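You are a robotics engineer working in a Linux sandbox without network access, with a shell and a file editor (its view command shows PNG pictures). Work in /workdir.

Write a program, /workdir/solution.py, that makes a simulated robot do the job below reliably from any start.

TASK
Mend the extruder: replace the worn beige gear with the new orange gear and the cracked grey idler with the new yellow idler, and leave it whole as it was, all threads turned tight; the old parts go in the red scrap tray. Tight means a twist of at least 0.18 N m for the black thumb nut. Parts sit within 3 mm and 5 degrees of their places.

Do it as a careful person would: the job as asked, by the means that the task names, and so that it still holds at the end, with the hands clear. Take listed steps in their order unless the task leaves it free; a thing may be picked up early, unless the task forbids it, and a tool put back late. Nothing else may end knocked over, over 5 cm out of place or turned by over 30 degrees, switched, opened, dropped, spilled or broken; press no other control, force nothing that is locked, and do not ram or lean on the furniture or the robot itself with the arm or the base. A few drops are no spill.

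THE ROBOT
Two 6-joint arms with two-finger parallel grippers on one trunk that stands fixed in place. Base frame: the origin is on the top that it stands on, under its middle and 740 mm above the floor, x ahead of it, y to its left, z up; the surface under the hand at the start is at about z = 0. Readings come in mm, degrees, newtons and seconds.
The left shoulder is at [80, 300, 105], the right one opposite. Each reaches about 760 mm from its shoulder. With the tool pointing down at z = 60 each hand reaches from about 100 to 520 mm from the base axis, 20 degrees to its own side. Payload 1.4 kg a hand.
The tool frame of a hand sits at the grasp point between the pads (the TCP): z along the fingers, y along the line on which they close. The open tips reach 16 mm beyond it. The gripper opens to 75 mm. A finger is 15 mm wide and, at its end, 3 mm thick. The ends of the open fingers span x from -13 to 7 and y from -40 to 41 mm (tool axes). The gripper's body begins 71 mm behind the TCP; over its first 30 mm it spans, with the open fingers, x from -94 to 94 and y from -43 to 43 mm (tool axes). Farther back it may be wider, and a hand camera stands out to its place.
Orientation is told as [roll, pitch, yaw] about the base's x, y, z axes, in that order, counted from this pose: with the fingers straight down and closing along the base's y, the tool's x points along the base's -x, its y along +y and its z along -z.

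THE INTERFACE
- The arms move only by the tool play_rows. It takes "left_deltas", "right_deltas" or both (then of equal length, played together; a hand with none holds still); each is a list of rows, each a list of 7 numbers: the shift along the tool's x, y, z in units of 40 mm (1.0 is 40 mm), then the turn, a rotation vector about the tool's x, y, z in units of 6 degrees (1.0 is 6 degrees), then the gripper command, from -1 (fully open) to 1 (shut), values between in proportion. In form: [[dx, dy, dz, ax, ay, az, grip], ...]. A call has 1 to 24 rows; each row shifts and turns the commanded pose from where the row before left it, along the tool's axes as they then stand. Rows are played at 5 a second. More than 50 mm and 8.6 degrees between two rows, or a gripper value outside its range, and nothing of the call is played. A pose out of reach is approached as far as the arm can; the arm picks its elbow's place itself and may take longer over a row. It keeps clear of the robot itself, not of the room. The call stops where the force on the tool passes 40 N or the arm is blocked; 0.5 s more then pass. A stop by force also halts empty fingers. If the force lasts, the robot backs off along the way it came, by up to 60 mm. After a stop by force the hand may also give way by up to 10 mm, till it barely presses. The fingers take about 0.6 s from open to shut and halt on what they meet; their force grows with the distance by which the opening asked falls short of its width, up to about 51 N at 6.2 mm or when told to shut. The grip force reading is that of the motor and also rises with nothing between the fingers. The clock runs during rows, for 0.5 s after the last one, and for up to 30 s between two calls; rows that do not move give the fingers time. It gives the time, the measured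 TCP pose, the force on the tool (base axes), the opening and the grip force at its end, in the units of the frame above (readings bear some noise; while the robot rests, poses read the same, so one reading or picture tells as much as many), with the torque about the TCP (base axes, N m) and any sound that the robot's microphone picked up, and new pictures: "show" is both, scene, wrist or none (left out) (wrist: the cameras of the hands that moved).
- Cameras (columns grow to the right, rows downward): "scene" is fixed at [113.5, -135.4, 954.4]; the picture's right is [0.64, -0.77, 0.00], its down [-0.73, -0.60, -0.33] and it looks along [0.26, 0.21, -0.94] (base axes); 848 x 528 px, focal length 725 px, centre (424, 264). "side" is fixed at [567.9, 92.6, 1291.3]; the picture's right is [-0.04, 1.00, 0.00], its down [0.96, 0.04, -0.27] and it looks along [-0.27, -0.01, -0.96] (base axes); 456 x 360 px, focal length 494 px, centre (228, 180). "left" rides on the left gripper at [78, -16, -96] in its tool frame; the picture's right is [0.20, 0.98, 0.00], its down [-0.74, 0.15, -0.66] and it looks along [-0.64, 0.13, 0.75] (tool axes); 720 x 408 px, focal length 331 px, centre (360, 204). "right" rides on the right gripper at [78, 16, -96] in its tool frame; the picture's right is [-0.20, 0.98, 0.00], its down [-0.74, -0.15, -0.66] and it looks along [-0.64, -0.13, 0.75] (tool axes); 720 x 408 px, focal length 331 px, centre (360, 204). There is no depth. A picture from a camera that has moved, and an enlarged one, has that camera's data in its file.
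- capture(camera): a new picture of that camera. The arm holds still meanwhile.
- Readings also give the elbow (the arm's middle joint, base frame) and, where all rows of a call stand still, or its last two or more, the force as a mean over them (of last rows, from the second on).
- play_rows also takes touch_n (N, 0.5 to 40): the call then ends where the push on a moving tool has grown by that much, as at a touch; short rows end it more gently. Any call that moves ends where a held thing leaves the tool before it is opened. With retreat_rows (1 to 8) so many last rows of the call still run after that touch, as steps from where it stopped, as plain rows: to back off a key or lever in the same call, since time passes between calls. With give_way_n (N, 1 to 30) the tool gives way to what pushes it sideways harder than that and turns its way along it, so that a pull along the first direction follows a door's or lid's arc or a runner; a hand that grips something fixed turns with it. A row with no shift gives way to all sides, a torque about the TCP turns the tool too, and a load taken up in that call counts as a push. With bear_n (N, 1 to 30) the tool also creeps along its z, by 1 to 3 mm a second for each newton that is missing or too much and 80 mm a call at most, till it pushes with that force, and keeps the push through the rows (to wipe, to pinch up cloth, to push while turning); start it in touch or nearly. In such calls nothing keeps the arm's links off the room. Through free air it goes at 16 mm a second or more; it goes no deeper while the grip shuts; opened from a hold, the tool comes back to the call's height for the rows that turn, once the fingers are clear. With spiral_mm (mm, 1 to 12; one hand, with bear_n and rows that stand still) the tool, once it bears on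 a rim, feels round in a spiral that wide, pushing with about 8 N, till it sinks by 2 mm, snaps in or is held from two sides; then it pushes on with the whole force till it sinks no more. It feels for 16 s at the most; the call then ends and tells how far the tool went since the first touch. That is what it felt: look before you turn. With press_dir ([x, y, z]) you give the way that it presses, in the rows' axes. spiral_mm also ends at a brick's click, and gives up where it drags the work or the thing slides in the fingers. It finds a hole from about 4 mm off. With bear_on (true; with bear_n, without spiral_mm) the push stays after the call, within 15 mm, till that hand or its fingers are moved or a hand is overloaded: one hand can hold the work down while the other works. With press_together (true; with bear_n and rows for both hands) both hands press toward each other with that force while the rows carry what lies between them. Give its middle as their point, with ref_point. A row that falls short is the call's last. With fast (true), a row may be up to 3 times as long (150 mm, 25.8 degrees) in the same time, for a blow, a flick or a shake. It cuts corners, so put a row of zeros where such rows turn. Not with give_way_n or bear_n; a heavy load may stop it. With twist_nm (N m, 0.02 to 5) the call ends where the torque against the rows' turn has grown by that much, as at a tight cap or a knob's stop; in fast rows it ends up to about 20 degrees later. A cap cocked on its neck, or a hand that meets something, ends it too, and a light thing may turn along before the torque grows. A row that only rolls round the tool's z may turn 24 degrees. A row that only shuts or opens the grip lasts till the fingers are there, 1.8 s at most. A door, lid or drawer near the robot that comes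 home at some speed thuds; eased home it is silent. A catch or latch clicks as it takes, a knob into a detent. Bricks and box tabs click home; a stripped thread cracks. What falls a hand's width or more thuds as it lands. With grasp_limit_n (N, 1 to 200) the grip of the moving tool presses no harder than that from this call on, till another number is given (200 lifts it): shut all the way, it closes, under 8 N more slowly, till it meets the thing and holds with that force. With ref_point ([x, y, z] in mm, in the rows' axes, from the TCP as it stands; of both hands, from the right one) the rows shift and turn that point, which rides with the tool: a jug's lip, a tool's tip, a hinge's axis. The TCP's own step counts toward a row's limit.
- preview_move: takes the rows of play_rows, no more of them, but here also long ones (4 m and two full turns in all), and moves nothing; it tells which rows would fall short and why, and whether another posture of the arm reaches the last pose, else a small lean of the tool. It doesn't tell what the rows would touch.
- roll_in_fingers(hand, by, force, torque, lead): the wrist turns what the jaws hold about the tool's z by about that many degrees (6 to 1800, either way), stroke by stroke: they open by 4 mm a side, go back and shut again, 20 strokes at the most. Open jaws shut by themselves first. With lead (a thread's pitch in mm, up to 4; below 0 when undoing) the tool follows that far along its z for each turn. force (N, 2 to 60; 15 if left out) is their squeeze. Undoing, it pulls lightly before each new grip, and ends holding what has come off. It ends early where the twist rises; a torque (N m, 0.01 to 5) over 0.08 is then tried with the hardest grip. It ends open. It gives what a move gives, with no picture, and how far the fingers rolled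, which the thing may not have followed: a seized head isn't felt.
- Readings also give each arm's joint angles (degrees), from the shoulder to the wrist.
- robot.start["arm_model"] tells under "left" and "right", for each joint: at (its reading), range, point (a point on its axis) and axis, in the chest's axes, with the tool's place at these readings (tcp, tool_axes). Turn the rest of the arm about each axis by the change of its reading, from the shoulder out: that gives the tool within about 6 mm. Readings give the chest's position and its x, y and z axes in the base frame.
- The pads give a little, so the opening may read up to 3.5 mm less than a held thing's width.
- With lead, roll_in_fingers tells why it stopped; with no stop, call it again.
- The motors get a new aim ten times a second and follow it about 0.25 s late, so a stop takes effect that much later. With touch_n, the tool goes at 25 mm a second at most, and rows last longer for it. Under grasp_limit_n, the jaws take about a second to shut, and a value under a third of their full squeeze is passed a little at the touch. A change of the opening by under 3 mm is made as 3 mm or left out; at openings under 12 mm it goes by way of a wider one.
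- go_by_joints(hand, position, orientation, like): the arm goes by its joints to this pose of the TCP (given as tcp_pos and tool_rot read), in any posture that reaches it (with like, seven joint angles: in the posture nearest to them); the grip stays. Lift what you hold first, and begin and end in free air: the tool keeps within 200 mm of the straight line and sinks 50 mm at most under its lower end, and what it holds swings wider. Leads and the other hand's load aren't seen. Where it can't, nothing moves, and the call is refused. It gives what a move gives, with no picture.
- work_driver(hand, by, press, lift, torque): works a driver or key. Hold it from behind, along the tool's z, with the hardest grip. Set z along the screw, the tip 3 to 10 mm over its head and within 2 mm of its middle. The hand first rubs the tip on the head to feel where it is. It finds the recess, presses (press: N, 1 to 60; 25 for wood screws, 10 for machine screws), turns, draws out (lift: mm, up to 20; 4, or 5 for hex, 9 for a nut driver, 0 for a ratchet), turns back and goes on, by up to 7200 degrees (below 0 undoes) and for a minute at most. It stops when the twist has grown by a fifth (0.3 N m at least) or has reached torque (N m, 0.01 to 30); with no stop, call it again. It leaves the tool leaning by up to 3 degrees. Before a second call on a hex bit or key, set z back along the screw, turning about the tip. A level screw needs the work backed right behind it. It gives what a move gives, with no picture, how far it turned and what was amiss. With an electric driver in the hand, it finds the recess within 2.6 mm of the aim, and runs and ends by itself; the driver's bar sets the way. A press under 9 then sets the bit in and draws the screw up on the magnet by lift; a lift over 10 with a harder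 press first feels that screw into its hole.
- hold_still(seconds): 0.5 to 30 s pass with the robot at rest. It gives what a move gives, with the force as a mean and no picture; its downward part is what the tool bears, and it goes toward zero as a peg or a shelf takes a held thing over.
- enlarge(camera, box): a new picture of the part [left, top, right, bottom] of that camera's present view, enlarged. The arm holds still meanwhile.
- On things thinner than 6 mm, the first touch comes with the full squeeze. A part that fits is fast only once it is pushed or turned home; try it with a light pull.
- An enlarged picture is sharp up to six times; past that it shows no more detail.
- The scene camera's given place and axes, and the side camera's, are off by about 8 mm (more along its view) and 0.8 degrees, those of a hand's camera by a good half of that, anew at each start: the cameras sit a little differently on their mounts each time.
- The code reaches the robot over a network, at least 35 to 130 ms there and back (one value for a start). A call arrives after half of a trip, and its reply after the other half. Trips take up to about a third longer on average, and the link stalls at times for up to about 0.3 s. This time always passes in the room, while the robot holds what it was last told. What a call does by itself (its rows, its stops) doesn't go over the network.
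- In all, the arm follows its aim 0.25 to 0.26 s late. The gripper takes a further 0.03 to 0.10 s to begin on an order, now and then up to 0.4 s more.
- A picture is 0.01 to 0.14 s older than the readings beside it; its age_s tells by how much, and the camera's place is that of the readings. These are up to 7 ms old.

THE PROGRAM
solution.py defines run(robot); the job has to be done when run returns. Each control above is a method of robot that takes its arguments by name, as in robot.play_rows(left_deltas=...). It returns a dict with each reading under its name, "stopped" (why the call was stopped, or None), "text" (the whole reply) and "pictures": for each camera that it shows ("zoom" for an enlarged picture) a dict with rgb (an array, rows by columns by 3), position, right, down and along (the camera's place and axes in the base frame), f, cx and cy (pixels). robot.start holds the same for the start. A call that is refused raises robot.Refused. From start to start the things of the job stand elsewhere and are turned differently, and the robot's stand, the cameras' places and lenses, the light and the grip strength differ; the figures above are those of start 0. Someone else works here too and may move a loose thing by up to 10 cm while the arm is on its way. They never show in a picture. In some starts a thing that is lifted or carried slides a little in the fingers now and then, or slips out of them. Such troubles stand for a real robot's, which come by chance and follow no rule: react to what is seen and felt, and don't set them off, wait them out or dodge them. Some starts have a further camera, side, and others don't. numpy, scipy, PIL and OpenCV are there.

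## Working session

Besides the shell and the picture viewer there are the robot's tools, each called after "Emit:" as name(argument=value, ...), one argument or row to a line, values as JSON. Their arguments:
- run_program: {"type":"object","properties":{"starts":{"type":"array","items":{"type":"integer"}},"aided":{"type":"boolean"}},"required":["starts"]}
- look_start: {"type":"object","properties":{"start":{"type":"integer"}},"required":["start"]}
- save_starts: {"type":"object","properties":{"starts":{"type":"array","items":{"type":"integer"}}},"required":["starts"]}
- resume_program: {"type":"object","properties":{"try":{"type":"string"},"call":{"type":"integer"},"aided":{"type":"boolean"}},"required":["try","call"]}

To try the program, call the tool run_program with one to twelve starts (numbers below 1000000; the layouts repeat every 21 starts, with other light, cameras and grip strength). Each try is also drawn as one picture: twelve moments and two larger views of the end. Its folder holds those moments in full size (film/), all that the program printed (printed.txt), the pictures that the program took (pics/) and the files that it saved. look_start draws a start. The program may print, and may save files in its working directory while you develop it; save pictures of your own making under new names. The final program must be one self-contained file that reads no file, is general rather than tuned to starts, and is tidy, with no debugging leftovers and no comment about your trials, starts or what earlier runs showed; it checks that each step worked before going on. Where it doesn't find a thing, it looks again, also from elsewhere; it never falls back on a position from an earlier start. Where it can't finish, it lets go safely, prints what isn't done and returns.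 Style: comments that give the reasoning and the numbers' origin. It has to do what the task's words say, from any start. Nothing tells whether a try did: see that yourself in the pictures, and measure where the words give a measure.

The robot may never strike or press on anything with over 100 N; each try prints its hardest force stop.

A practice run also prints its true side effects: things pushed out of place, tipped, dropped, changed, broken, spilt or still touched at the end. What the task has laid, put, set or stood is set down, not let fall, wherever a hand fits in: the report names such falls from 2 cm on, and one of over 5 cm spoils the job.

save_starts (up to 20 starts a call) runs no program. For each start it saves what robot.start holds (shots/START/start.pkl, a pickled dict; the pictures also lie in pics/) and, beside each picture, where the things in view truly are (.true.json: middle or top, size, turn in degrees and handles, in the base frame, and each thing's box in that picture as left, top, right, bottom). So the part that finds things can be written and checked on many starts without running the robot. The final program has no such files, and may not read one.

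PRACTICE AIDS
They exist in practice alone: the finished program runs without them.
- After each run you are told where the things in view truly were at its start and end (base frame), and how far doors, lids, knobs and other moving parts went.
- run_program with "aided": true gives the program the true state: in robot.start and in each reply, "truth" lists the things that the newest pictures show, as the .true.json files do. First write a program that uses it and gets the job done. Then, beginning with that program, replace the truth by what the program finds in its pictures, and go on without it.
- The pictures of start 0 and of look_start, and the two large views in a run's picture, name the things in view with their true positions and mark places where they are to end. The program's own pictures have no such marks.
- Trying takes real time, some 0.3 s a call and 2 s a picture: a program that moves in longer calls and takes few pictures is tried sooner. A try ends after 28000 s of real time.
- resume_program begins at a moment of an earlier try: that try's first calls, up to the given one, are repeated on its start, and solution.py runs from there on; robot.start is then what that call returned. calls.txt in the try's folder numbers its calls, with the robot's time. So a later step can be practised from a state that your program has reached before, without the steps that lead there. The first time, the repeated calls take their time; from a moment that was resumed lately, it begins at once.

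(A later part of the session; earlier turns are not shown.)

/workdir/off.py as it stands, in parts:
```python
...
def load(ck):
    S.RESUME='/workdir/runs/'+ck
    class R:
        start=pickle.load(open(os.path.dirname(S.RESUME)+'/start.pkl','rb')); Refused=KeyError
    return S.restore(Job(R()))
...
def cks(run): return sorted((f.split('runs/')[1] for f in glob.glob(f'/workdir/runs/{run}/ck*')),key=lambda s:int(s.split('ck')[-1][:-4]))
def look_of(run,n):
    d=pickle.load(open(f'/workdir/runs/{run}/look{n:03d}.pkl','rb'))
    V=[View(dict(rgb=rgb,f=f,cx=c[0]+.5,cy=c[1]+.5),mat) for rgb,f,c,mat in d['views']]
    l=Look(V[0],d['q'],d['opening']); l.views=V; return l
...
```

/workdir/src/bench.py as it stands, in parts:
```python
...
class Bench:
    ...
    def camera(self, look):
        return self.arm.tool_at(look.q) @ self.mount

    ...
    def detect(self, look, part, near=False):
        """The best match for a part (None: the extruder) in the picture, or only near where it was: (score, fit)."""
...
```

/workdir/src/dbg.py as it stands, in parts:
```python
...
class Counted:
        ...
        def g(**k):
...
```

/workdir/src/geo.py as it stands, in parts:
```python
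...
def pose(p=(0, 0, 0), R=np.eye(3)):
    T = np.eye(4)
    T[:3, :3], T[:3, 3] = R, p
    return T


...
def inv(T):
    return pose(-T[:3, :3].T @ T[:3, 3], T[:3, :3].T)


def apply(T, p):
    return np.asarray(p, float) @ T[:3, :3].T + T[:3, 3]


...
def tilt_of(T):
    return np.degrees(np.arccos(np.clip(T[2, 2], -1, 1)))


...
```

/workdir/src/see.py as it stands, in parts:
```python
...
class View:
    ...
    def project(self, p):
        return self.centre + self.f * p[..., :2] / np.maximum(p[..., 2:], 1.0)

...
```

```bash
cd /workdir && cat src/arm.py
```

```text
from parts import *  # DEV


# ------------------------------------------------------------------------------------------------
# The left arm. All moves are planned in joint angles, where its friction and its errors live.
# ------------------------------------------------------------------------------------------------

class Trouble(Exception):
    """A step didn't come out as it should; it may be tried again."""


JOINTS = [0, 1, 3, 4, 5, 6]   # the third of the seven angles that are read is always zero
OPEN = 75.0
ROW_UNITS = np.array([40.0, 40, 40, 6, 6, 6])   # mm and degrees for a row's 1.0


def tool_reading(reply):
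    R = Rotation.from_euler('xyz', reply['left_tool_rot'], degrees=True).as_matrix()
    return pose(reply['left_tcp_pos'], R @ DOWN)


def drawn_in(q, far=False, higher=False):
    """The same bearing and turn of the wrist, with the hand 265 mm (far in: 125) from the arm's foot,
    and about 180 mm (higher: 260) over the table."""
    shoulder, elbow = (-30, 115) if far else (5, 85)
    return np.array([q[0], shoulder - 5 * higher, elbow - 15 * higher, 85, 90, q[5]])


class Chain:
    """Kinematics by the joint axes that the robot tells."""

    def __init__(self, start):
        model, chest = start['arm_model']['left'], np.array(start['chest position'])
        self.at = np.array(model['at'])[JOINTS]
        self.low, self.high = np.array(model['range'])[JOINTS].T
        self.points, self.axes = np.array(model['point'])[JOINTS] + chest, unit(np.array(model['axis'])[JOINTS])
        self.tool = pose(model['tcp'] + chest, Rotation.from_matrix(np.array(model['tool_axes']).T).as_matrix())
        self.base = self.points[0] * [1, 1, 0]

    def frames(self, q):
        T, points, axes = np.eye(4), [], []
        for p, a, angle in zip(self.points, self.axes, q - self.at):
            points.append(apply(T, p))
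            axes.append(T[:3, :3] @ a)
            R = rotvec(a * angle)
            T = T @ pose(p - R @ p, R)
        return T @ self.tool, np.array(points), np.array(axes)

    def fk(self, q):
        return self.frames(q)[0]

    def bearing(self, points):
        return np.degrees(np.arctan2(*(points - self.base).T[1::-1]))

    def wrist(self, T, points):
        """About the last joint's angle, for a tool that is turned like T and stands at these points."""
        return wrapped(yaw_of(T @ pose(R=DOWN)) - self.bearing(points))

    def ik(self, T, q=None):
        if q is None:   # begin with the elbow up and the arm pointing at the place
            q = [-self.bearing(T[:3, 3]), 15, 80, 75, 90, self.wrist(T, T[:3, 3])]
        q = np.array(q, float)
        for _ in range(30):
            now, points, axes = self.frames(q)
            miss = np.r_[T[:3, 3] - now[:3, 3], turn_of(T @ inv(now))]
            if np.abs(miss).max() < 0.003:
                q[5] = wrapped(q[5])
                return q
            J = np.vstack([np.radians(np.cross(axes, now[:3, 3] - points)).T, axes.T])
            step = np.linalg.solve(J.T @ J + 1e-4 * np.eye(6), J.T @ miss)
            q += step * min(1.0, 20 / np.abs(step).max())
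        return None

    def leaning_ik(self, T, q=None):
        """High up or far out the tool can't point straight down; it then leans outward as much as it must.
        Near the arm's foot it swings about the wrist for that, which keeps the wrist off the first joint's axis."""
        out = (T[:3, 3] - self.base) * [1, 1, 0]
        axis, swing = np.cross(unit(out), Z), unit(out) * np.interp(np.linalg.norm(out), (140, 210), (3.3, 0))
        for lean in range(0, 60, 2):
            found = self.ik(pose(T[:3, 3] + swing * lean, rotvec(axis * lean) @ T[:3, :3]), q)
            if found is not None and found[3] < self.high[3] - 1 and found[2] > 20:
                return found
        raise Trouble('a place is out of reach')

    def margin(self, q):
        return -99.0 if q is None else min((q - self.low).min(), (self.high - q).min())


class Arm:
    # Each joint trails its aim by up to a degree. An approach that always turns the joints the same
    # way (that of a descent) and ends slowly leaves the same lag each time, so it can be allowed for.
    BACK = np.array([1.5, 1.5, 2.5, -2.5, 1.5, 1.5])
    FRICTION = np.array([0.5, 0.5, 0.9, 0.6, 0.55, 0.55])
    RAMP = [1, 1, 0.8, 0.6, 0.4, 0.3, 0.2, 0.1, 0]

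    def __init__(self, robot):
        self.robot, self.chain = robot, Chain(robot.start)
        self.error = np.zeros(8)   # what the six joints truly differ from their readings, and two sags
        self.lag = np.sign(self.BACK) * self.FRICTION
        self.grip, self.holding = -1.0, False
        self.overhang = 0.0        # how far from the TCP a held part reaches
        self.note(robot.start)
        self.take_aim(self.q)

    def take_aim(self, q):
        """aim: the joint angles last asked for. command: the pose that the robot has summed up from the rows."""
        self.aim, self.command = q.copy(), self.chain.fk(q)

    def note(self, reply):
        self.reply, self.opening = reply, reply['left_gripper_width']
        angles = np.array(reply['left_joint angles'])[JOINTS]
        finer = self.chain.ik(tool_reading(reply), angles)
        self.q = angles if finer is None else finer

    def deviation(self, q, error):
        """Shoulder and elbow sag in proportion to how far out from them the wrist is."""
        points = self.chain.frames(q)[1]
        levers = np.linalg.norm((points[3] - points[1:3])[:, :2], axis=1) / 250 - 0.8
        return error[:6] + np.r_[0, error[6:8] * levers, 0, 0, 0]

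    def tool_at(self, q, error=None):
        return self.chain.fk(q + self.deviation(q, self.error if error is None else error))

    @property
    def tool(self):
        return self.tool_at(self.q)

    @property
    def dangling(self):
        return self.holding and self.overhang > 80

    @property
    def travel_height(self):
        """A held part then passes 25 mm over the stud. A long one that is held by its end may hang 70 mm lower."""
        return 155 + 70 * self.dangling

    def joints_for(self, T, near=None):
        q = self.chain.ik(T, near)
        return None if q is None else q - self.deviation(q, self.error)

    def reach(self, T):
        q = self.chain.leaning_ik(T)
        return q - self.deviation(q, self.error)

    def meets_body(self, aims):
        """Asks the robot at which of these aims (counted from 1) its own body would stop the arm; 0 for none."""
        poses = [self.command] + [self.chain.fk(np.clip(q, self.chain.low + 2, self.chain.high - 2)) for q in aims]
        rows = [[*nudge_between(A, B) / ROW_UNITS, self.grip] for A, B in zip(poses, poses[1:])]
        met = re.search(r'row (\d+): the arm would meet', self.robot.preview_move(left_deltas=rows)['text'])
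        if met: say('  preview', poses[int(met[1])][:3, 3], met[0], 'of', len(aims))  # DEV
        return int(met[1]) if met else 0

    def nearness_to_body(self, T):
        """Checks the swing (11 aims), the way down to a pose and the room round it.
        Gives a cost, or inf where the arm would meet the body or have to change its posture on the way down."""
        top = (self.travel_height - T[2, 3]) * Z
        trials = [(np.inf, shift) for shift in (top, top / 2, -25 * T[:3, 2], -3 * Z)]
        trials += [(cost, gap * way - 3 * Z) for cost, gap in ((6, 8), (2, 22)) for way in (-X, Y, -Y)]
        try:
            ends = [self.reach(pose(shift) @ T) for _, shift in trials]
        except Trouble:
            return np.inf
        if np.abs(np.diff(ends[:4], axis=0)).max() > 50:
            return np.inf
        swing = np.linspace(*self.ends_of_swing(ends[0]), 10)
        met = self.meets_body([*swing, (swing[-1] + ends[0]) / 2, *ends])
        return trials[max(met - 12, 0)][0] if met else 0

    def play(self, aims, rest=1):
        """Runs through the aims, in rows of up to 38 mm and 7.7 degrees (5 of any but the last joint), and rests."""
        rows = []
        for aim in aims:
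            aim = np.clip(aim, self.chain.low + 1, self.chain.high - 1)
            path = [self.chain.fk(q) for q in np.linspace(self.aim, aim, 7)]
            sixths = np.array([nudge_between(A, B) for A, B in zip(path, path[1:])]).reshape(6, 2, 3)
            count = max(6 * (np.linalg.norm(sixths, axis=2) / [38, 7.7]).max(), np.abs(aim - self.aim)[:5].max() / 5)
            for q in np.linspace(self.aim, aim, int(count) + 2)[1:]:
                # The robot drops a row's finest digits; what is rounded off here goes into the next row.
                step = np.round(nudge_between(self.command, self.chain.fk(q)) / ROW_UNITS * 500) / 500
                rows.append([*step, self.grip])
                self.aim, self.command = q, nudged(self.command, step * ROW_UNITS)
        self.send(rows + [[0] * 6 + [self.grip]] * rest)

    def roll(self, angle, pace=15.0, **options):
        """Turns about the tool's own axis, anticlockwise as seen from above, by `pace` degrees a row."""
        count = int(np.ceil(abs(angle) / pace))
        turn = round(-angle / count / 6, 3)
        for _ in range(count):
            self.command = self.command @ spin(6 * turn)
            self.aim = self.chain.ik(self.command, self.aim)
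        return self.send([[0, 0, 0, 0, 0, turn, self.grip]] * count + [[0] * 6 + [self.grip]], **options)

    def send(self, rows, **options):
        for first in range(0, len(rows), 24):
            try:
                reply = self.robot.play_rows(left_deltas=rows[first:first + 24], **options)
            except self.robot.Refused as refusal:
                self.take_aim(self.q)
                self.renew_aim()
                raise Trouble(f'a move was refused ({refusal})')
            self.note(reply)
            say('  play', len(rows), self.q - self.aim, reply['left_force'], reply['left_ft_torque'][2], self.opening, reply['stopped'], extra(reply))  # DEV
            why = reply['stopped'] or ('out of reach' if 'out of reach' in reply['text'] else '')
            if why:
                self.take_aim(self.q)   # the robot has set its aim to about where it is
            self.check_for_slip()
            if why and not (options and 'torque' in why):
                raise Trouble(f'the arm was stopped ({why})')
            if why:
                return True
        return False

    def check_for_slip(self):
        if self.holding and (self.opening < 6 or 'left the tool' in (self.reply['stopped'] or '')):
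            self.holding = False
            raise Trouble('a part slipped out of the fingers')

    def set_opening(self, opening):
        self.grip = float(np.clip(1 - 2 * opening / OPEN, -1, 1))
        self.play([], rest=2)

    def shift(self, shift, step=4.0):
        """Straight on from the present aim."""
        shares = np.linspace(0, 1, int(np.linalg.norm(shift) / step) + 2)[1:]
        self.play([self.chain.leaning_ik(pose(share * shift) @ self.command, self.aim) for share in shares])

    def renew_aim(self):
        """The robot's sum of the rows drifts from this one's; a move to the aim as such sets both equal."""
        q = np.clip(self.aim, self.chain.low + 2, self.chain.high - 2)
        T = self.chain.fk(q)
        angles = Rotation.from_matrix(T[:3, :3] @ DOWN).as_euler('xyz', degrees=True)
        try:
            self.note(self.robot.go_by_joints(hand='left', position=T[:3, 3].tolist(), orientation=angles.tolist(),
                                              like=np.insert(q, 2, 0).tolist()))
        except self.robot.Refused as e:  # DEV
            say('  resync refused', e)  # DEV
            return  # DEV
        except self.robot.Refused:
            return   # too near something for such a move; the next one makes up for it
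        say('  resync', self.q - q, self.reply['stopped'], extra(self.reply))  # DEV
        self.take_aim(self.q if self.reply['stopped'] else q)
        self.check_for_slip()

    def way_up(self, height, aside):
        """That step aside and straight up, or as far as the arm can keep to that line and on by the joints."""
        aims = []
        try:
            for h in np.linspace(0, height, int(height / 15) + 2)[0 if aside.any() else 1:]:
                aims.append(self.chain.leaning_ik(pose(aside + h * Z) @ self.command, self.aim))
        except Trouble:
            aims.append(drawn_in(self.aim, higher=self.dangling))
        return aims

    def rise(self):
        """Up to the travelling height. Where the robot's body is in the way, the hand steps aside first."""
        height = self.travel_height - self.tool[2, 3]
        if height < 10:
            return
        straight = self.way_up(height, 0 * X)
        detours = (self.way_up(height, gap * spin(angle)[:3, 0])
                   for gap, angle in product((15, 30, 50), (0, 45, -45, 90, -90)))
        free = (aims for aims in detours if not self.meets_body(aims))
        self.play(next(free, straight) if self.meets_body(straight) else straight)
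        self.renew_aim()

    def ends_of_swing(self, q):
        """An arm that is stretched out would sweep into the leaflets, so it is drawn in for a swing.
        With the first joint past 80 degrees, the hand has to come far in to clear the robot's mast."""
        by_mast, higher = max(self.aim[0], q[0]) > 80, self.dangling
        return [drawn_in(a, by_mast, higher) if by_mast or higher or a[1] > 15 else a for a in (self.aim, q)]

    def swing(self, q):
        """To joint angles high over the table."""
        self.rise()
        self.play([*self.ends_of_swing(q), q] if abs(q[0] - self.aim[0]) > 12 else [q])

    def travel(self, T):
        """To the pose, from straight above."""
        height = max(self.travel_height - T[2, 3], 0)
        self.swing(self.reach(raised(T, height)))
        steps = np.linspace(height, 0, int(height / 15) + 2)[1:]
        self.play([self.reach(raised(T, h)) + self.lag for h in steps if h > 18])

    def settle_within(self, T, slack, tries=5):
        """Joints stick and slip by chance, so the approach is made again till it comes out close enough."""
        for _ in range(tries):
            self.settle(T)
            if self.is_at(T, slack):
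                break

    def is_at(self, T, slack):
        miss = nudge_between(T, self.tool)
        say('  miss', miss)  # DEV
        return np.linalg.norm(miss[:2]) < slack and abs(miss[2]) < 4 and np.abs(miss[3:]).max() < 1.5 * slack

    def settle(self, T, onward=None):
        """The slow approach to a pose from 20 mm higher up. With onward, it runs on by that shift."""
        q = self.reach(T)
        if self.chain.margin(q) < -4:
            raise Trouble('a place is beyond the range of a joint')
        aims = [q + self.lag - share * self.BACK for share in self.RAMP]
        if onward is not None:
            shares = np.linspace(0, 1, int(np.linalg.norm(onward) / 2.5) + 2)[1:]
            aims += [self.reach(pose(share * onward) @ T) + self.lag for share in shares]
        self.play(aims)
        # Friction leaves the tool up to 10 mm off its aim, and laying a part down adds a few.
        if np.linalg.norm((self.chain.fk(self.q) - self.command)[:3, 3]) > 22:
            self.play([self.q])
            raise Trouble('the hand is held up by something')
        if onward is None and np.abs(q - self.q).max() < 2:
            self.lag += 0.6 * (q - self.q)
```

```bash
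cd /workdir && cat src/bench.py
```

```text
from arm import *  # DEV


# ------------------------------------------------------------------------------------------------
# What is where on the bench, as the hand's camera finds it
# ------------------------------------------------------------------------------------------------

def grasp(y, tips, yaw, x=0.0):
    """The tool in a part's axes, pointing down, with the fingertips (16 mm past the TCP) at that height."""
    return pose((x, y, tips + 16)) @ spin(yaw) @ pose(R=DOWN)


def face_grasps(radius, middle, width, depth):
    """For a round part that has rolled so near something that there is no room for its other grasps: the fingers
    reach that deep over its rim, whose middle lies that far along its axis."""
    on_edge = pose((0, middle, radius), rotvec(90 * X))
    return [(inv(on_edge) @ grasp(0, 2 * radius - depth, yaw), width, 100) for yaw in (0, 180)]


def by_faces(G):
    """Do the fingers close along the part's own axis?"""
    return abs(G[2, 1]) > 0.7


class Part:
    """seat: its place in the extruder. entry: how far over the seat it meets the stud or the pins.
    grasps: (tool pose, width held, cost). A round part may lie and be held at any yaw.
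    Costs only rank choices: a unit is about as bad as a millimetre less room, or a degree nearer a joint's limit."""

    def __init__(self, name, solids, colour, seat=(0, 0, 0), entry=0, grasps=(), is_round=False):
        self.name, self.solids, self.colour, self.shape = name, solids, colour, Shape((solids, (0, 0, 0)))
        self.seat, self.entry, self.grasps, self.is_round = pose(seat), entry, grasps, is_round
        self.radius = np.linalg.norm((self.shape.points - self.shape.middle)[:, :2], axis=1).max()
        self.turned_over = nudged(np.eye(4), np.r_[0 * X, 180 * Y], solids[0].edges[:, 0, 2].mean() * Z)
        # The tilts at which it can lie, each with the range from which it topples there.
        self.rests = {0: (0, 35), 90: (75, 105), 180: (150, 180)}
        self.stands = 0        # how high over its seat it stands when it has been put on
        self.toothed = None    # a finer shape, for enlarged pictures
        self.pin_holes = []    # their middles on its top
        self.pose = None       # where it was last seen lying loose
        self.tumbled = False   # it may not be upright
        self.not_at = []       # where it was looked for in vain
        self.laid = []         # the poses that have been chosen for laying it aside
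        self.astray = False    # it is on the extruder, but has to come off again

    def height(self, extruder, found):
        return (found - extruder @ self.seat)[2, 3]

    def sits_wrong(self, extruder, found):
        """Caught on something it stands too high; upside down, the nut's rim stands 4 mm too low."""
        return not -2.5 < self.height(extruder, found) - self.stands < 2


def gear(name, colour):
    # By the hub, by the rim, or by its faces with the fingertips short of the hub.
    grasps = [(grasp(0, 12.5, -90), 20, 0), (grasp(0, 2.3, -90), 53, 8), *face_grasps(27, 5.3, 10.6, 14)]
    part = Part(name, gear_solids(colour), colour, (0, 0, 55), 46, grasps, True)
    part.toothed = Shape((toothed_solids(colour), (0, 0, 0)))
    part.rests = {0: (0, 68), 90: (88, 92), 142: (110, 150), 180: (170, 180)}   # at 142 it lies on its hub and its rim
    return part


def idler(name, colour):
    # By its ends the fingers stay clear of the gear's hub, and a push goes evenly onto both pins.
    grasps = [(grasp(0, 3, -90), 66, 0), (grasp(0, 3, 90), 66, 1)]
    grasps += [(grasp(0, 3, yaw, x), 16, 4) for yaw, x in ((0, 17), (180, -17))]
    part = Part(name, idler_solids(colour), colour, (0, 30, 67), 25, grasps)
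    part.pin_holes = both(lambda side: (24 * side, 0, 13))
    return part


def cover():
    # By the stem near the holes, by an arm of the bar, or by the stem's end for turning it over.
    grasps = [(grasp(9, 1.5, -90), 28, 0), (grasp(-12, 1.5, 90), 28, 2)]
    grasps += [(grasp(30, 1.5, yaw, x), 20, 12) for yaw, x in ((0, 24), (180, -24))]
    grasps += [(grasp(-46, -1, yaw), 28, 12) for yaw in (-90, 90)]
    part = Part('cover', COVER, TEAL, (0, 0, 80), 21, grasps)
    part.pin_holes = both(lambda side: (24 * side, 30, 8))
    part.rests = {0: (0, 75), 90: (80, 85), 180: (150, 180)}   # it is so thin that it topples from 6 degrees off edge
    return part


def thumb_nut():
    grasps = [(grasp(0, 3, -90), 25.4, 0), *face_grasps(12.7, 6.5, 13, 21.4)]
    part = Part('thumb nut', NUT, BLACK, (0, 0, 88), 13, grasps, True)
    part.stands, part.rests = THREAD, {0: (0, 60), 90: (80, 105), 180: (150, 180)}
    return part


class Look:
    """Views from one place, with the camera's pose and the hand as it stands in them."""

    def __init__(self, view, q, opening):
        self.views, self.q, self.hand = [view], q.copy(), hand_shape(opening)


class Bench:
    CELL, CORNER, CELLS = 5.0, np.array([-100.0, -350.0]), (180, 240)   # the map of the table
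    PIVOT = np.array([0.0, 0.0, 75.0])   # the extruder's pose matters most round its shaft

    def __init__(self, robot, arm):
        self.robot, self.arm = robot, arm
        picture = robot.start['pictures']['left']
        axes = Rotation.from_matrix(np.array([picture[k] for k in ('right', 'down', 'along')]).T)
        self.mount = inv(tool_reading(robot.start)) @ pose(picture['position'], axes.as_matrix())
        self.mat = 110 * MAT_COLOUR
        self.nut, self.cover = thumb_nut(), cover()
        self.old_gear, self.new_gear = gear('old gear', BEIGE), gear('new gear', ORANGE)
        self.old_idler, self.new_idler = idler('old idler', GREY), idler('new idler', YELLOW)
        self.tray = Part('scrap tray', TRAY, RED)
        self.parts = [self.nut, self.cover, self.old_gear, self.new_gear, self.old_idler, self.new_idler]
        self.old = [self.old_idler, self.old_gear]
        self.whole = [self.new_gear, self.new_idler, self.cover, self.nut]
        self.stack = [self.old_gear, self.old_idler, self.cover, self.nut]   # what sits on the extruder
        self.held, self.in_hand = None, None
        self.fallen = []   # a part that has slipped out of the fingers, once for each try at it that is left
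        self.extruder, self.doubt = None, None
        self.cells = np.dstack([*np.indices(self.CELLS) * self.CELL + self.CORNER[:, None, None], np.zeros(self.CELLS)])
        self.votes, self.paper = np.zeros(self.CELLS), np.zeros(self.CELLS, bool)   # for bare mat; under a leaflet
        self.room = self.leaflets = self.off_mat = None

    # --- taking pictures

    def look(self, close_on=None):
        """A picture, and an enlarged one round the given points of the room."""
        view = View(self.robot.capture(camera='left')['pictures']['left'], self.mat)
        self.mat = view.mat
        look = Look(view, self.arm.q, self.arm.opening)
        if close_on is not None:
            uv = view.project(apply(inv(self.camera(look)), close_on))
            size = view.size * np.clip((1.25 * np.ptp(uv, axis=0) / view.size).max(), 0.33, 0.6)
            corner = np.clip((uv.min(0) + uv.max(0) - size) / 2, 0, view.size - size)
            box = [int(v) for v in (*corner, *(corner + size))]
            look.views.append(View(self.robot.enlarge(camera='left', box=box)['pictures']['zoom'], self.mat))
        keep(self, look)  # DEV
        return look

    def camera(self, look):
        return self.arm.tool_at(look.q) @ self.mount

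    def assembly(self, but=None):
        return Shape((FRAME, (0, 0, 0)), *[(part.solids, part.seat[:3, 3]) for part in self.stack if part is not but])

    def others(self, look, but):
        """What may stand before or behind the thing `but`, in the camera's axes."""
        scene = [(look.hand, inv(self.mount))]
        if self.held and self.held is not but:
            scene.append((self.held.shape, inv(self.mount) @ self.in_hand))
        if but is not None and self.extruder is not None:
            scene.append((self.assembly(but), inv(self.camera(look)) @ self.extruder))
        return scene

    def fit(self, look, part, guess, spread):
        """Fits a part, or with None the extruder. Poses are in the room's axes."""
        shape, camera = part.shape if part else self.assembly(), self.camera(look)
        others = self.others(look, part)
        sights = [(view, shape, others) for view in look.views]
        if part and part.toothed and len(sights) > 1:
            sights[1] = (look.views[1], part.toothed, others)
            fits = [Fit(sights, inv(camera) @ guess @ spin(phase * TOOTH / 4), [*spread[:5], TOOTH / 6])
                    for phase in (0, -1, 1, 2)]
            fit = max(fits, key=lambda f: f.quality)
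        else:
            fit = Fit(sights, inv(camera) @ guess, spread, None if part else self.PIVOT)
        fit.match, fit.area = colour_match(look.views[0], shape, fit.pose, part.colour if part else TEAL, others)
        shown(look, part, shape, fit, others)  # DEV
        fit.pose = camera @ fit.pose
        return fit

    def fit_loose(self, look, part, guess, spread):
        """What has fallen may be upside down. Only its holes, its hub or its neck show that."""
        fit = self.fit(look, part, guess, spread)
        if not part.tumbled:
            return fit
        over = self.fit(look, part, fit.pose @ part.turned_over, spread)
        fit = max(fit, self.fit(look, part, over.pose @ part.turned_over, spread), key=lambda f: f.quality)
        if part.pin_holes:
            return over if self.holes_belie(look, part, fit.pose) else fit
        if part.toothed:
            fit, over = (self.tilted_either_way(look, part, found, spread) for found in (fit, over))
        # The share of edges found would favour the side that has fewer, so it is those found less those missed.
        return over if (over.quality - 0.5) * over.samples > (fit.quality - 0.47) * fit.samples else fit

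    def tilted_either_way(self, look, part, fit, spread):
        """A disc has the same outline when it is turned half round the line of sight; the better fit counts."""
        middle = part.turned_over[:3, 3] / 2
        sight = unit((inv(fit.pose) @ self.camera(look))[:3, 3] - middle)
        guesses = (fit.pose, nudged(fit.pose, np.r_[0 * X, 180 * sight], middle))
        return max(fit, *(self.fit(look, part, guess, spread) for guess in guesses), key=lambda f: f.quality)

    def above_table(self, look, part, T):
        """A picture tells distance least well. What seems sunk into the table by over 2 mm is really nearer."""
        sunk, back = -2 - apply(T, part.shape.points)[:, 2].min(), (self.camera(look) - T)[:3, 3]
        return pose(max(sunk, 0) * back / back[2]) @ T

    def holes_belie(self, look, part, T):
        """Do the pins' holes show that the part is the other way up? Only its underside is countersunk to a radius of
        4.5 mm. That rim has a contrast of 0.1 or more from near by, and the plain top one of 0.02 at most."""
        view, seen = look.views[-1], inv(self.camera(look)) @ T
        faces_top = seen[:3, 2] @ apply(seen, part.shape.middle) < 0
        contrasts = []
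        for middle in part.pin_holes:
            at = (seen if faces_top else seen @ part.turned_over) @ pose(middle)
            p = at[:3, 3]
            hidden = first_hit(self.others(look, part), p[None] / p[2], 4.0)[0][0] < p[2]
            if view.holds(view.project(p), 6 * view.f / p[2]) and unit(p) @ at[:3, 2] < -0.5 and not hidden:
                contrasts.append(ring_contrast(view, at, 4.5))
        say('  holes', faces_top, np.array(contrasts))  # DEV
        return bool(contrasts) and (np.mean(contrasts) > 0.045) == faces_top

    # --- calibration

    def calibrate_camera(self):
        """The camera sits up to 9 mm off its told place; the open fingers show where it is."""
        look = self.look()
        fit = Fit([(look.views[0], look.hand, [])], inv(self.mount), [5, 4, 5, 0.25, 0.25, 0.25], self.mount[:3, 3])
        say('mount', nudge_between(inv(self.mount), fit.pose, self.mount[:3, 3]), fit.quality)  # DEV
        if fit.quality > 0.6:
            self.mount = inv(fit.pose)
        return fit.quality > 0.6

    def learn(self, look, fit):
        """The extruder is screwed down level, so each sight of it tells of the joints' errors (Kalman filter)."""
        seen = inv(self.camera(look)) @ fit.pose
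        if self.extruder is None:
            self.extruder = levelled(fit.pose)
            self.extruder[2, 3] = 0
            # Standard deviations of the joints' errors (2 to 6 degrees in all), the sags and the extruder's pose.
            self.doubt = np.diag(np.array([1, 2, 2, 2, 2, 2, 0.7, 0.7, 40, 40, 2, 0.2, 0.2, 15]) ** 2)

        def expected(x):
            camera = self.arm.tool_at(look.q, self.arm.error + x[:8]) @ self.mount
            return nudge_between(seen, inv(camera) @ nudged(self.extruder, x[8:]), self.PIVOT)

        x = np.zeros(14)
        for _ in range(2):
            miss = expected(x)
            J = np.array([expected(x + 0.01 * e) - miss for e in np.eye(14)]).T * 100
            # Besides the picture's noise there is about 0.25 degrees of play in each joint.
            noise = np.linalg.inv(fit.information + 1e-3 * np.eye(6)) + 0.25 ** 2 * J[:, :6] @ J[:, :6].T
            noise += np.diag([0.7, 0.7, 0.7, 0.3, 0.3, 0.3]) ** 2
            gain = self.doubt @ J.T @ np.linalg.inv(J @ self.doubt @ J.T + noise)
            x = gain @ (J @ x - miss)
        say('  learn', expected(np.zeros(14)), '->', self.arm.error + x[:8], self.extruder[:3, 3])  # DEV
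        self.arm.error += x[:8]
        self.extruder = nudged(self.extruder, x[8:])
        self.doubt = (np.eye(14) - gain @ J) @ self.doubt
        return self.camera(look) @ seen

    def see_extruder(self, look, spread=(3, 3, 3, 0.8, 0.8, 0.8)):
        """The extruder's pose as it shows from here, which is what counts for a move from here."""
        for widen in (1, 3):
            fit = self.fit(look, None, self.extruder, widen * np.array(spread))
            if fit.quality > 0.4 and fit.samples > 45:
                return self.learn(look, fit)
        return None

    def see_seated(self, look, part, extruder):
        """A part's pose on the stud or the pins, which leave it free to stay high; None if it isn't there."""
        spread = [0.5, 0.5, 2, 1, 1, 0.01 if part.is_round else 1]
        fits = [self.fit(look, part, extruder @ raised(part.seat, height), spread) for height in (0, 4, 8)]
        fit = max(fits, key=lambda f: f.quality)
        return fit.pose if fit.quality > 0.45 and (fit.match > 0.5 or part.colour in (GREY, BEIGE)) else None

    def see_tray_beside(self, look, T):
        """The room between the tray's walls and a part near them is only known if one picture shows both."""
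        tray = self.tray
        if tray.pose is not None and np.linalg.norm((tray.pose - T)[:2, 3]) < 130:
            score, fit = self.detect(look, tray, near=True)
            say('tray beside', score, tray.pose[:3, 3], fit and fit.pose[:3, 3], fit and tilt_of(fit.pose))  # DEV
            if score > 0.4:
                tray.pose = lying_flat(fit.pose, 7)

    def is_bare(self, look, points):
        """Is all that shows of the table under these points, and 4 mm round them, bare mat?"""
        view, p = look.views[0], np.concatenate([points * [1, 1, 0] + 4 * way for way in (X, Y, -X, -Y)])
        p = apply(inv(self.camera(look)), p)
        p = p[view.holds(view.project(p))]
        p = p[np.isinf(first_hit(self.others(look, None), p / p[:, 2:], 4.0)[0])]
        return (view.colour_at(view.project(p)) != MAT).sum() <= 0.02 * len(p)

    # --- finding things

    def guesses(self, look, part, patches, blob):
        """Poses in which a part (None: the extruder) would make that blob, the likeliest first."""
        view, camera, shape = look.views[0], self.camera(look), part.shape if part else self.assembly()
        corners, tumbled = np.array([blob.min(0), blob.max(0)]), part and part.tumbled

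        def at_height(uv, height):
            ray = camera[:3, :3] @ view.rays(uv)
            return camera[:3, 3] + ray * (height - camera[2, 3]) / min(ray[2], -0.05)

        # What has fallen may lie any way up, and on the extruder's deck or on its parts as well.
        tilts = [0 * X]
        if tumbled and part.is_round:
            tilts = [tilt * X for tilt in sorted({30, 60, 90, *part.rests})]
        elif tumbled:
            tilts += [tilt * axis for tilt in (30, 60, 90) for axis in (X, -X, Y, -Y)]
        floors = [4] + [floor for floor in (55, 80) if tumbled
                        and np.linalg.norm((at_height(blob.mean(0), floor) - self.extruder[:3, 3])[:2]) < 90]
        ranked = []
        for floor, tilt, yaw in product(floors, tilts, range(0, 360, 15)):
            if yaw and part and part.is_round and not tilt.any():
                continue
            T = spin(yaw) @ pose(R=rotvec(tilt)) @ pose(-shape.middle)
            height = floor - apply(T, shape.points)[:, 2].min()
            shift = patches.overlap(shape, inv(camera) @ pose(at_height(blob.mean(0), height)) @ T, corners)[1]
            T = pose(at_height(blob.mean(0) + shift, height)) @ T
            ranked.append((patches.overlap(shape, inv(camera) @ T, corners)[0], T))
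        return [(T, corners) for share, T in sorted(ranked, key=lambda r: -r[0])[:16 if tumbled else 4] if share > 0.3]

    def likelihood(self, look, part, T, near):
        """A weight for a match. What has fallen could pass for many a corner of something else, so it counts most
        where it shows whole, lies as it can on a flat top, and covers what was bare mat rather than a leaflet."""
        view, seen = look.views[0], inv(self.camera(look)) @ T
        if part is None:   # the leaflet has drawings of the extruder, but only the thing itself has mat round its foot
            around = apply(seen, box(MAT, (-62, 62), (-90, 70), (0, 1)).edges[:, 0])
            return min(0.4 + 2 * (view.colour_at(view.project(around)) == MAT).mean(), 1.0)
        weight = 1.0 if near else 0.8 ** sum(np.linalg.norm((T[:3, 3] - spot)[:2]) < 25 for spot in part.not_at)
        if part.tumbled:
            points = apply(T, part.shape.points)
            weight *= view.holds(view.project(apply(seen, part.shape.points))).mean() ** 2
            leans = min(abs(tilt_of(T) - rest) for rest in part.rests) > 20 or 58 < np.ptp(points[:, 2]) < 95
            weight *= (0.75 if leans else 1) * (0.85 + 0.15 * (self.from_map(self.room, points) > 0).mean())
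            weight *= 1 - 0.5 * (self.from_map(self.leaflets, points) < 0).mean()
        return weight

    def detect(self, look, part, near=False):
        """The best match for a part (None: the extruder) in the picture, or only near where it was: (score, fit)."""
        view, camera = look.views[0], self.camera(look)
        shape, colour = (part.shape, part.colour) if part else (self.assembly(), TEAL)
        loose = [(p.shape, inv(camera) @ p.pose) for p in self.parts if p is not part and p.pose is not None]
        patches = Patches(view, colour, self.others(look, part) + loose)
        size = np.prod(np.ptp(shape.points, axis=0)[:2])
        if part and part.tumbled and (part.toothed or part is self.cover):   # on edge, little of a flat part shows
            size *= 0.6
        if part is self.cover and part.tumbled:   # in its own shade it looks black
            patches.unclear += view.colours == BLACK
        guesses = [(part.pose, np.zeros((0, 2)))] if near else []
        for blob in patches.blobs():
            ray = camera[:3, :3] @ view.rays(blob.mean(0))
            depth = (shape.middle[2] - camera[2, 3]) / min(ray[2], -0.05)
            middle = camera[:3, 3] + depth * ray
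            # A blob has to be of about the part's size, if half hidden or merged with its like, and within reach.
            if (0.15 < len(blob) * (depth / view.f) ** 2 / size < 3
                    and np.linalg.norm(middle - self.arm.chain.base) < 620
                    and (not near or np.linalg.norm((middle - part.pose[:3, 3])[:2]) < 200)
                    and (not part or self.from_map(self.off_mat, middle) < 120)):   # the floor may have any colour
                guesses += self.guesses(look, part, patches, blob)
        found = []
        for T, corners in guesses:
            fit = self.fit(look, part, T, [7, 7, 10, 12, 12, 8] if part else [7, 7, 10, 3, 3, 8])
            seen = inv(camera) @ fit.pose
            in_view = min(1, fit.area * (apply(seen, shape.middle)[2] / view.f) ** 2 / (0.3 * size))
            score = fit.quality * patches.overlap(shape, seen, corners)[0] * in_view
            found.append((score * self.likelihood(look, part, fit.pose, near), fit))
        return max(found, key=lambda f: f[0], default=(0, None))

    # --- the map

    def laid_flat(self, look):
        """The colour that the picture shows for each cell of the map, or -1."""
        view, p = look.views[0], apply(inv(self.camera(look)), self.cells)
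        shows = view.holds(view.project(p)) & (p[..., 2] > 50)
        shows[shows] = np.isinf(first_hit(self.others(look, None), p[shows] / p[shows][:, 2:], 3.0)[0])
        return np.where(shows, view.colour_at(view.project(p)).astype(int), -1)

    def draw_map(self, looks):
        """From a survey: how far each spot is from anything but bare mat, from the leaflets, and outside the mat."""
        def distance(mask):
            return cv2.distanceTransform(mask.astype(np.uint8), cv2.DIST_L2, 5) * self.CELL

        def larger_than(mask, area):
            labels = cv2.connectedComponents(mask.astype(np.uint8))[1]
            return (labels > 0) & (np.bincount(labels.ravel())[labels] * self.CELL ** 2 > area)

        colours = np.array([self.laid_flat(look) for look in looks])
        votes = np.select([colours == MAT, colours >= 0], [1.5, -1]).sum(0)
        self.votes = np.where(votes == 0, self.votes, votes)
        bare = cv2.medianBlur((self.votes > 0).astype(np.uint8), 3)
        for colour in colours:
            # Paper is a pale patch that, with its drawings filled in, is larger than any pale thing that lies flat.
            pale = closed(larger_than(closed(np.isin(colour, (WHITE, BEIGE)), 3), 5000), 25)
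            pale &= ~np.isin(colour, (MAT, WOOD, RED)) & (bare == 0)
            self.paper |= larger_than(opened(closed(pale, 3), 7), 35000)
        self.room = distance(bare)
        self.off_mat = distance(cv2.fillConvexPoly(0 * bare, cv2.convexHull(cv2.findNonZero(bare)), 1) == 0)
        self.leaflets = distance(~self.paper) - distance(self.paper)

    def from_map(self, table, points):
        cells = np.clip(np.round((points[..., :2] - self.CORNER) / self.CELL).astype(int), 0, np.array(self.CELLS) - 1)
        return table[cells[..., 0], cells[..., 1]]
```

```bash
cd /workdir && grep -n -E "LOOK|fit |TROUBLE|grasp|down on" runs/087_start53/log.txt | sed -n 1,80p | cut -c1-200; cat off.py | head -60; cat t47.py
```

```text
6:LOOK 24 t 373.90 tcp [251.01  24.78 129.6 ]
7:  fit 24 old gear q 0.35 n 118 match 0.03 area 3193 [-3.41  5.49  3.85 19.38 -1.89  0.6 ]
8:down on old gear 0.00 [244.06  37.21   4.53] [ 5.99 19.47]
14:LOOK 25 t 383.80 tcp [245.86  30.05 132.01]
15:  fit 25 old gear q 0.29 n 137 match 0.19 area 4482 [-10.19   4.63   6.12  -1.    -7.31  -0.38]
16:  fit 25 old gear q 0.55 n 70 match 0.86 area 3689 [-5.77 -5.18  2.96 -6.4   8.27  3.38]
17:  fit 25 old gear q 0.57 n 71 match 0.91 area 3351 [-3.22 -5.4  -2.94 -1.47  7.52 -0.55]
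18:  fit 25 old gear q 0.59 n 80 match 0.90 area 3594 [  3.44  -4.5   -3.19 -22.75   3.91   8.73]
19:  fit 25 old gear q 0.62 n 73 match 0.94 area 3098 [-3.06 -3.66 -3.58 -5.57  7.38  0.07]
20:  fit 25 old gear q 0.60 n 74 match 0.94 area 3117 [-6.03 -0.43 -1.91 -0.82  1.79  1.8 ]
21:  fit 25 old gear q 0.58 n 79 match 0.89 area 3725 [  4.32  -3.77  -2.06 -22.34   2.28   7.79]
22:  fit 25 old gear q 0.48 n 75 match 0.78 area 4168 [  3.79  -5.01   0.2  -14.95  -4.06  12.72]
23:  fit 25 old gear q 0.60 n 66 match 0.90 area 3403 [ -2.94  -8.14  -2.41 -11.48   7.43   4.53]
24:  fit 25 old gear q 0.62 n 74 match 0.94 area 3074 [-5.33 -0.44 -3.28 -3.19 -4.59 -0.94]
25:  fit 25 old gear q 0.54 n 63 match 0.77 area 4136 [ -4.28  -6.52   1.59 -10.68   7.46   8.87]
26:  fit 25 old gear q 0.56 n 60 match 0.77 area 4109 [  3.4   -7.48   1.5  -13.83  17.07  11.52]
27:  fit 25 old gear q 0.46 n 77 match 0.53 area 6713 [ 6.88 -1.6  -1.11  2.66 -1.5  -4.65]
28:  fit 25 old gear q 0.62 n 72 match 0.79 area 3919 [  7.74  -3.19  -6.87  -6.75 -16.43   3.16]
29:  fit 25 old gear q 0.43 n 61 match 0.66 area 5502 [-4.02  1.79 -2.25 -3.5  -5.76  2.84]
30:  fit 25 old gear q 0.44 n 108 match 0.70 area 3799 [-2.03  1.39  0.51 -1.78  9.7  12.68]
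31:  fit 25 old gear q 0.49 n 88 match 0.85 area 3038 [-0.24  0.52 -2.14  4.99 -9.17  3.17]
32:down on old gear 0.16 [ 315.05 -106.35   28.9 ] [83.71 92.59]
38:LOOK 26 t 395.00 tcp [206.05  83.94 246.62]
40:LOOK 27 t 397.50 tcp [290.62 183.84 244.68]
42:LOOK 28 t 400.00 tcp [317.25 317.49 244.96]
44:LOOK 29 t 402.40 tcp [275.01 445.11 245.05]
46:LOOK 30 t 404.90 tcp [174.45 533.42 245.8 ]
48:LOOK 31 t 407.40 tcp [ 41.36 561.28 249.09]
55:LOOK 32 t 424.70 tcp [ 97.74  69.96 135.57]
56:  fit 32 old gear q 0.88 n 84 match 0.94 area 6015 [ -1.8  -10.97   0.1   21.64  -4.64  14.16]
57:  fit 32 old gear q 0.66 n 102 match 0.68 area 2288 [ 1.5  -8.78  2.3  -4.99 -3.28  0.32]
58:  fit 32 old gear q 0.63 n 98 match 0.69 area 2264 [-0.25  2.79  0.27 17.01 -1.59  2.59]
59:  fit 32 old gear q 0.57 n 92 match 0.71 area 2032 [-2.7  -0.1   0.33 17.24  8.82  1.13]
60:  fit 32 old gear q 0.64 n 109 match 0.69 area 2363 [  1.5    2.68   0.48  15.56 -13.13   3.57]
61:  fit 32 old gear q 0.68 n 102 match 0.61 area 2641 [  3.23  -3.98   0.7   -4.87 -16.28   0.  ]
62:  fit 32 old gear q 0.64 n 85 match 0.66 area 2325 [-1.73 -1.29  1.55 -3.68  7.31  0.95]
63:  fit 32 old gear q 0.64 n 88 match 0.66 area 2203 [ -1.9    3.9   -1.13 -12.99  -0.73  -0.95]
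64:  fit 32 old gear q 0.34 n 101 match 0.43 area 4239 [-0.11 -5.65 -5.18 -0.79  3.97 -1.32]
65:  fit 32 old gear q 0.63 n 86 match 0.70 area 2249 [ -1.64   0.7   -0.58 -12.23 -11.88  -0.76]
66:  fit 32 old gear q 0.64 n 75 match 0.70 area 2080 [  2.63   5.72  -1.83 -11.61  10.46  -0.  ]
67:  fit 32 old gear q 0.56 n 72 match 0.67 area 1760 [-4.78 -0.73  2.08 15.71 17.6   1.19]
68:  fit 32 old gear q 0.48 n 98 match 0.38 area 4524 [  3.05  -1.45  -1.66   3.54   5.93 -10.73]
69:  fit 32 old gear q 0.58 n 85 match 0.69 area 2126 [ -5.41   0.06  -2.    -8.51 -24.21  -2.85]
70:  fit 32 old gear q 0.58 n 85 match 0.66 area 2385 [-0.13  0.99  1.77 -4.94 18.53  2.44]
71:  fit 32 old gear q 0.31 n 82 match 0.41 area 4008 [ 0.12  0.68  2.07  0.03 -5.24 -0.83]
72:  fit 32 old gear q 0.30 n 83 match 0.44 area 4530 [-1.46 -0.21  1.39 -3.39 -6.36 -0.01]
73:down on old gear 0.75 [43.11 45.03 20.19] [131.37 171.05]
74:LOOK 33 t 424.70 tcp [ 97.74  69.96 135.57]
75:  fit 33 old gear q 0.64 n 218 match 0.96 area 5865 [-1.98 -3.1   5.34  4.5  -1.7  -1.22]
76:  fit 33 old gear q 0.36 n 359 match 0.99 area 4744 [ 0.97 -0.03 -2.45 -4.23  0.1   0.39]
77:  fit 33 old gear q 0.65 n 223 match 0.97 area 5838 [-0.   -0.11 -0.88 -0.96 -0.27 -2.52]
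78:  fit 33 old gear q 0.66 n 220 match 0.97 area 5813 [ 0.5   0.44 -0.09 -1.39  1.6  -1.32]
79:  fit 33 old gear q 0.51 n 218 match 0.95 area 5950 [-0.7   0.14 -3.16  0.38 -0.41 -0.34]
80:  fit 33 old gear q 0.36 n 354 match 0.99 area 4782 [-0.36  0.8   1.28 -5.01  2.06 -0.02]
81:  fit 33 old gear q 0.35 n 346 match 0.98 area 4736 [ 0.6   0.29  2.92 -0.43  2.6   0.67]
82:down on, closer 0.66 [42.67 42.53 13.  ] 177.26
85:grasp old gear 53 [-0.   -8.49 -2.19] lean 135.00 tool 45.00
93:LOOK 34 t 439.60 tcp [58.74 67.87 41.56]
94:  fit 34 old gear q 0.43 n 246 match 0.03 area 4202 [ 1.15  3.22 -0.05  0.84  0.86 -0.56]
95:  fit 34 old gear q 0.35 n 317 match 0.02 area 3927 [-1.16  0.83 -1.75  0.46  2.79 -0.09]
96:  fit 34 old gear q 0.42 n 244 match 0.02 area 3958 [1.49 6.45 0.7  0.34 2.06 0.6 ]
97:  fit 34 old gear q 0.46 n 258 match 0.04 area 2465 [-0.53  4.5  -2.61  8.52 -0.92  0.82]
98:  fit 34 old gear q 0.37 n 245 match 0.04 area 2368 [-0.05  5.23  3.47 10.52 -1.99 -1.09]
99:  fit 34 old gear q 0.36 n 317 match 0.01 area 3520 [-1.17  8.23 -1.64  0.05 -0.11  0.34]
100:  fit 34 old gear q 0.36 n 320 match 0.04 area 3288 [-0.52  3.48 -1.17 -3.64 -3.79 -0.2 ]
101:TROUBLE the old gear is not where it was 
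109:LOOK 35 t 451.90 tcp [ 89.5   63.62 135.33]
110:  fit 35 old gear q 0.93 n 87 match 0.97 area 5726 [  2.34   2.07   9.41   0.93  -1.92 -14.59]
111:  fit 35 old gear q 0.41 n 88 match 0.77 area 4300 [ 4.31  8.91  6.58 10.85 -2.97 -1.89]
112:  fit 35 old gear q 0.34 n 94 match 0.71 area 4450 [-2.52  2.36 -1.77 -0.63  9.57  1.13]
113:  fit 35 old gear q 0.39 n 100 match 0.57 area 5446 [-0.4  -3.64 -0.7   4.46  6.66 -0.35]
114:  fit 35 old gear q 0.36 n 106 match 0.56 area 5702 [-0.85 -1.27  9.08 -0.86  1.31  5.67]
115:  fit 35 old gear q 0.34 n 109 match 0.48 area 3224 [ -3.32   1.16   3.44  -2.98 -11.5   -3.48]
116:  fit 35 old gear q 0.40 n 100 match 0.56 area 5508 [-2.75 -3.34 -0.78  4.11 -6.36  0.27]
117:  fit 35 old gear q 0.39 n 104 match 0.62 area 5668 [-0.49 -3.22  9.09  7.48 -8.44 -2.71]
118:  fit 35 old gear q 0.33 n 108 match 0.56 area 5378 [ 0.11 -3.74  1.64 -9.94 -1.39 -4.27]
119:  fit 35 old gear q 0.35 n 109 match 0.45 area 6351 [-2.71 -8.21 -3.36 -1.23 15.89 -4.94]
120:  fit 35 old gear q 0.28 n 57 match 0.49 area 6771 [-0.9   0.01  5.92  5.17  4.22  0.38]
121:  fit 35 old gear q 0.42 n 102 match 0.49 area 6991 [-4.97 -1.39  7.56 -6.68  0.29 -3.  ]
122:  fit 35 old gear q 0.26 n 58 match 0.45 area 8180 [ 6.7   0.17 -8.   -3.24 -4.4   1.25]
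import sys,pickle,os
sys.path.insert(0,'/workdir'); os.chdir('/tmp')
import solution as S, numpy as np
from solution import *
def load(ck):
    S.RESUME='/workdir/runs/'+ck
    class R:
        start=pickle.load(open(os.path.dirname(S.RESUME)+'/start.pkl','rb')); Refused=KeyError
    return S.restore(Job(R()))
def draw_map(b,name='/workdir/v/map.png'):
    im=np.zeros(b.CELLS+(3,),np.uint8); im[...,0]=np.clip(b.room*3,0,255); im[...,2]=(b.leaflets<0)*255; im[...,1]=(b.room>0)*60
    im=cv2.resize(im[::-1,::-1],None,fx=4,fy=4,interpolation=cv2.INTER_NEAREST)
    px=lambda p:(int((b.CELLS[1]-1-(p[1]-b.CORNER[1])/b.CELL)*4),int((b.CELLS[0]-1-(p[0]-b.CORNER[0])/b.CELL)*4))
    for sh,T in [(p.shape,p.pose) for p in b.parts+[b.tray] if p.pose is not None]+[(b.assembly(),b.extruder)]:
        for p in apply(T,sh.points): cv2.circle(im,px(p),0,(255,255,255))
    for p in ((0,0),(60,300)): cv2.circle(im,px(p),5,(0,255,0))
    cv2.imwrite(name,im)
import glob
def cks(run): return sorted((f.split('runs/')[1] for f in glob.glob(f'/workdir/runs/{run}/ck*')),key=lambda s:int(s.split('ck')[-1][:-4]))
def look_of(run,n):
    d=pickle.load(open(f'/workdir/runs/{run}/look{n:03d}.pkl','rb'))
    V=[View(dict(rgb=rgb,f=f,cx=c[0]+.5,cy=c[1]+.5),mat) for rgb,f,c,mat in d['views']]
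    l=Look(V[0],d['q'],d['opening']); l.views=V; return l
QUIET[0]=True
Counted.preview_move=lambda s,**k:dict(text='')
def job_at(run,n):
    """job restored from a look file (map drawn from the first survey)"""
    S.RESUME=None
    class R:
        start=pickle.load(open(f'/workdir/runs/{run}/start.pkl','rb')); Refused=KeyError
        def preview_move(s,**k): return dict(text='')
    j=Job(R()); b=j.bench; d=pickle.load(open(f'/workdir/runs/{run}/look{n:03d}.pkl','rb')); P={p.name:p for p in b.parts}
    b.mount=d['mount']; b.extruder=d['extruder']; j.arm.error=d['error']
    looks=[look_of(run,k) for k in range(2,8)]; b.draw_map(looks); b.tray.pose=levelled(j.best_sight(looks,b.tray)[1].pose); QUIET[0]=True
    b.stack=[P[k] for k in d['stack']]; b.held=P.get(d['held']); b.in_hand=d['in_hand']
    for k,v in d['poses'].items(): P[k].pose=v
    j.arm.q=d['q']; j.arm.take_aim(d['q']); return j
from off import *
import sys
rows=[]
for spec in sys.argv[1:]:
    run,name,ns=spec.split(':'); ims=[]
    sh=gear('x',BEIGE).shape
    for n in map(int,ns.split(',')):
        l=look_of(run,n); v=l.views[-1]
        q,seen=pickle.load(open(f'/workdir/runs/{run}/fits{n:03d}.pkl','rb'))[name.replace('_',' ')]
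        im=v.rgb.astype(np.uint8).copy()
        for u in v.project(apply(seen,sh.points)).astype(int): cv2.circle(im,tuple(u),1,(0,255,0))
        cv2.putText(im,f'{run[-2:]} {n} q{q:.2f}',(5,25),0,.9,(255,255,0),2)
        ims.append(cv2.resize(im,(480,272)))
    rows.append(np.hstack(ims))
cv2.imwrite('/tmp/t45.png',np.vstack(rows)[...,::-1])
```

```bash
cd /workdir && cat > t50.py <<'E'
from off import *
run='087_start53'
rows=[]
for n in (34,37,40):
    j=load(run+'/'+sorted(os.path.basename(c) for c in cks(run))[0]); b=j.bench
    d=pickle.load(open(f'/workdir/runs/{run}/look{n:03d}.pkl','rb'))
    l=look_of(run,n); g=b.old_gear; g.pose=d['poses']['old gear']; j.arm.error=d['error']
    QUIET[0]=True
    s,f=b.detect(l,g,near=True)
    print(n,g.pose[:3,3].round(1),s,f and f.pose[:3,3].round(1),f and tilt_of(f.pose),f and f.quality,f and f.match)
    ims=[]
    for v in l.views:
        im=v.rgb.astype(np.uint8).copy()
        for T,c in ((g.pose,(255,0,0)),(f.pose,(0,255,0))):
            for u in v.project(apply(inv(b.camera(l))@T,g.shape.points)).astype(int): cv2.circle(im,tuple(u),0,c)
        ims.append(cv2.resize(im,(720,408)))
    rows.append(np.hstack(ims))
cv2.imwrite('/tmp/t50.png',np.vstack(rows[:2])[...,::-1])
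E
python3 t50.py
```

```text
34 [42.6 46.1 22. ] 0.013744169162674074 [36.4 36.5 24.1] 170.9253254816891 0.4810221547768546 0.04428044280442804
37 [42.5 46.2 22. ] 0.01262032978885261 [34.3 37.1 23.9] 169.76474432996244 0.5398698857211269 0.027450980392156862
40 [42.9 45.9 22. ] 0.01978688804513428 [33.  35.3 23.5] 169.6437267749247 0.5456130493176216 0.03543307086614173
```

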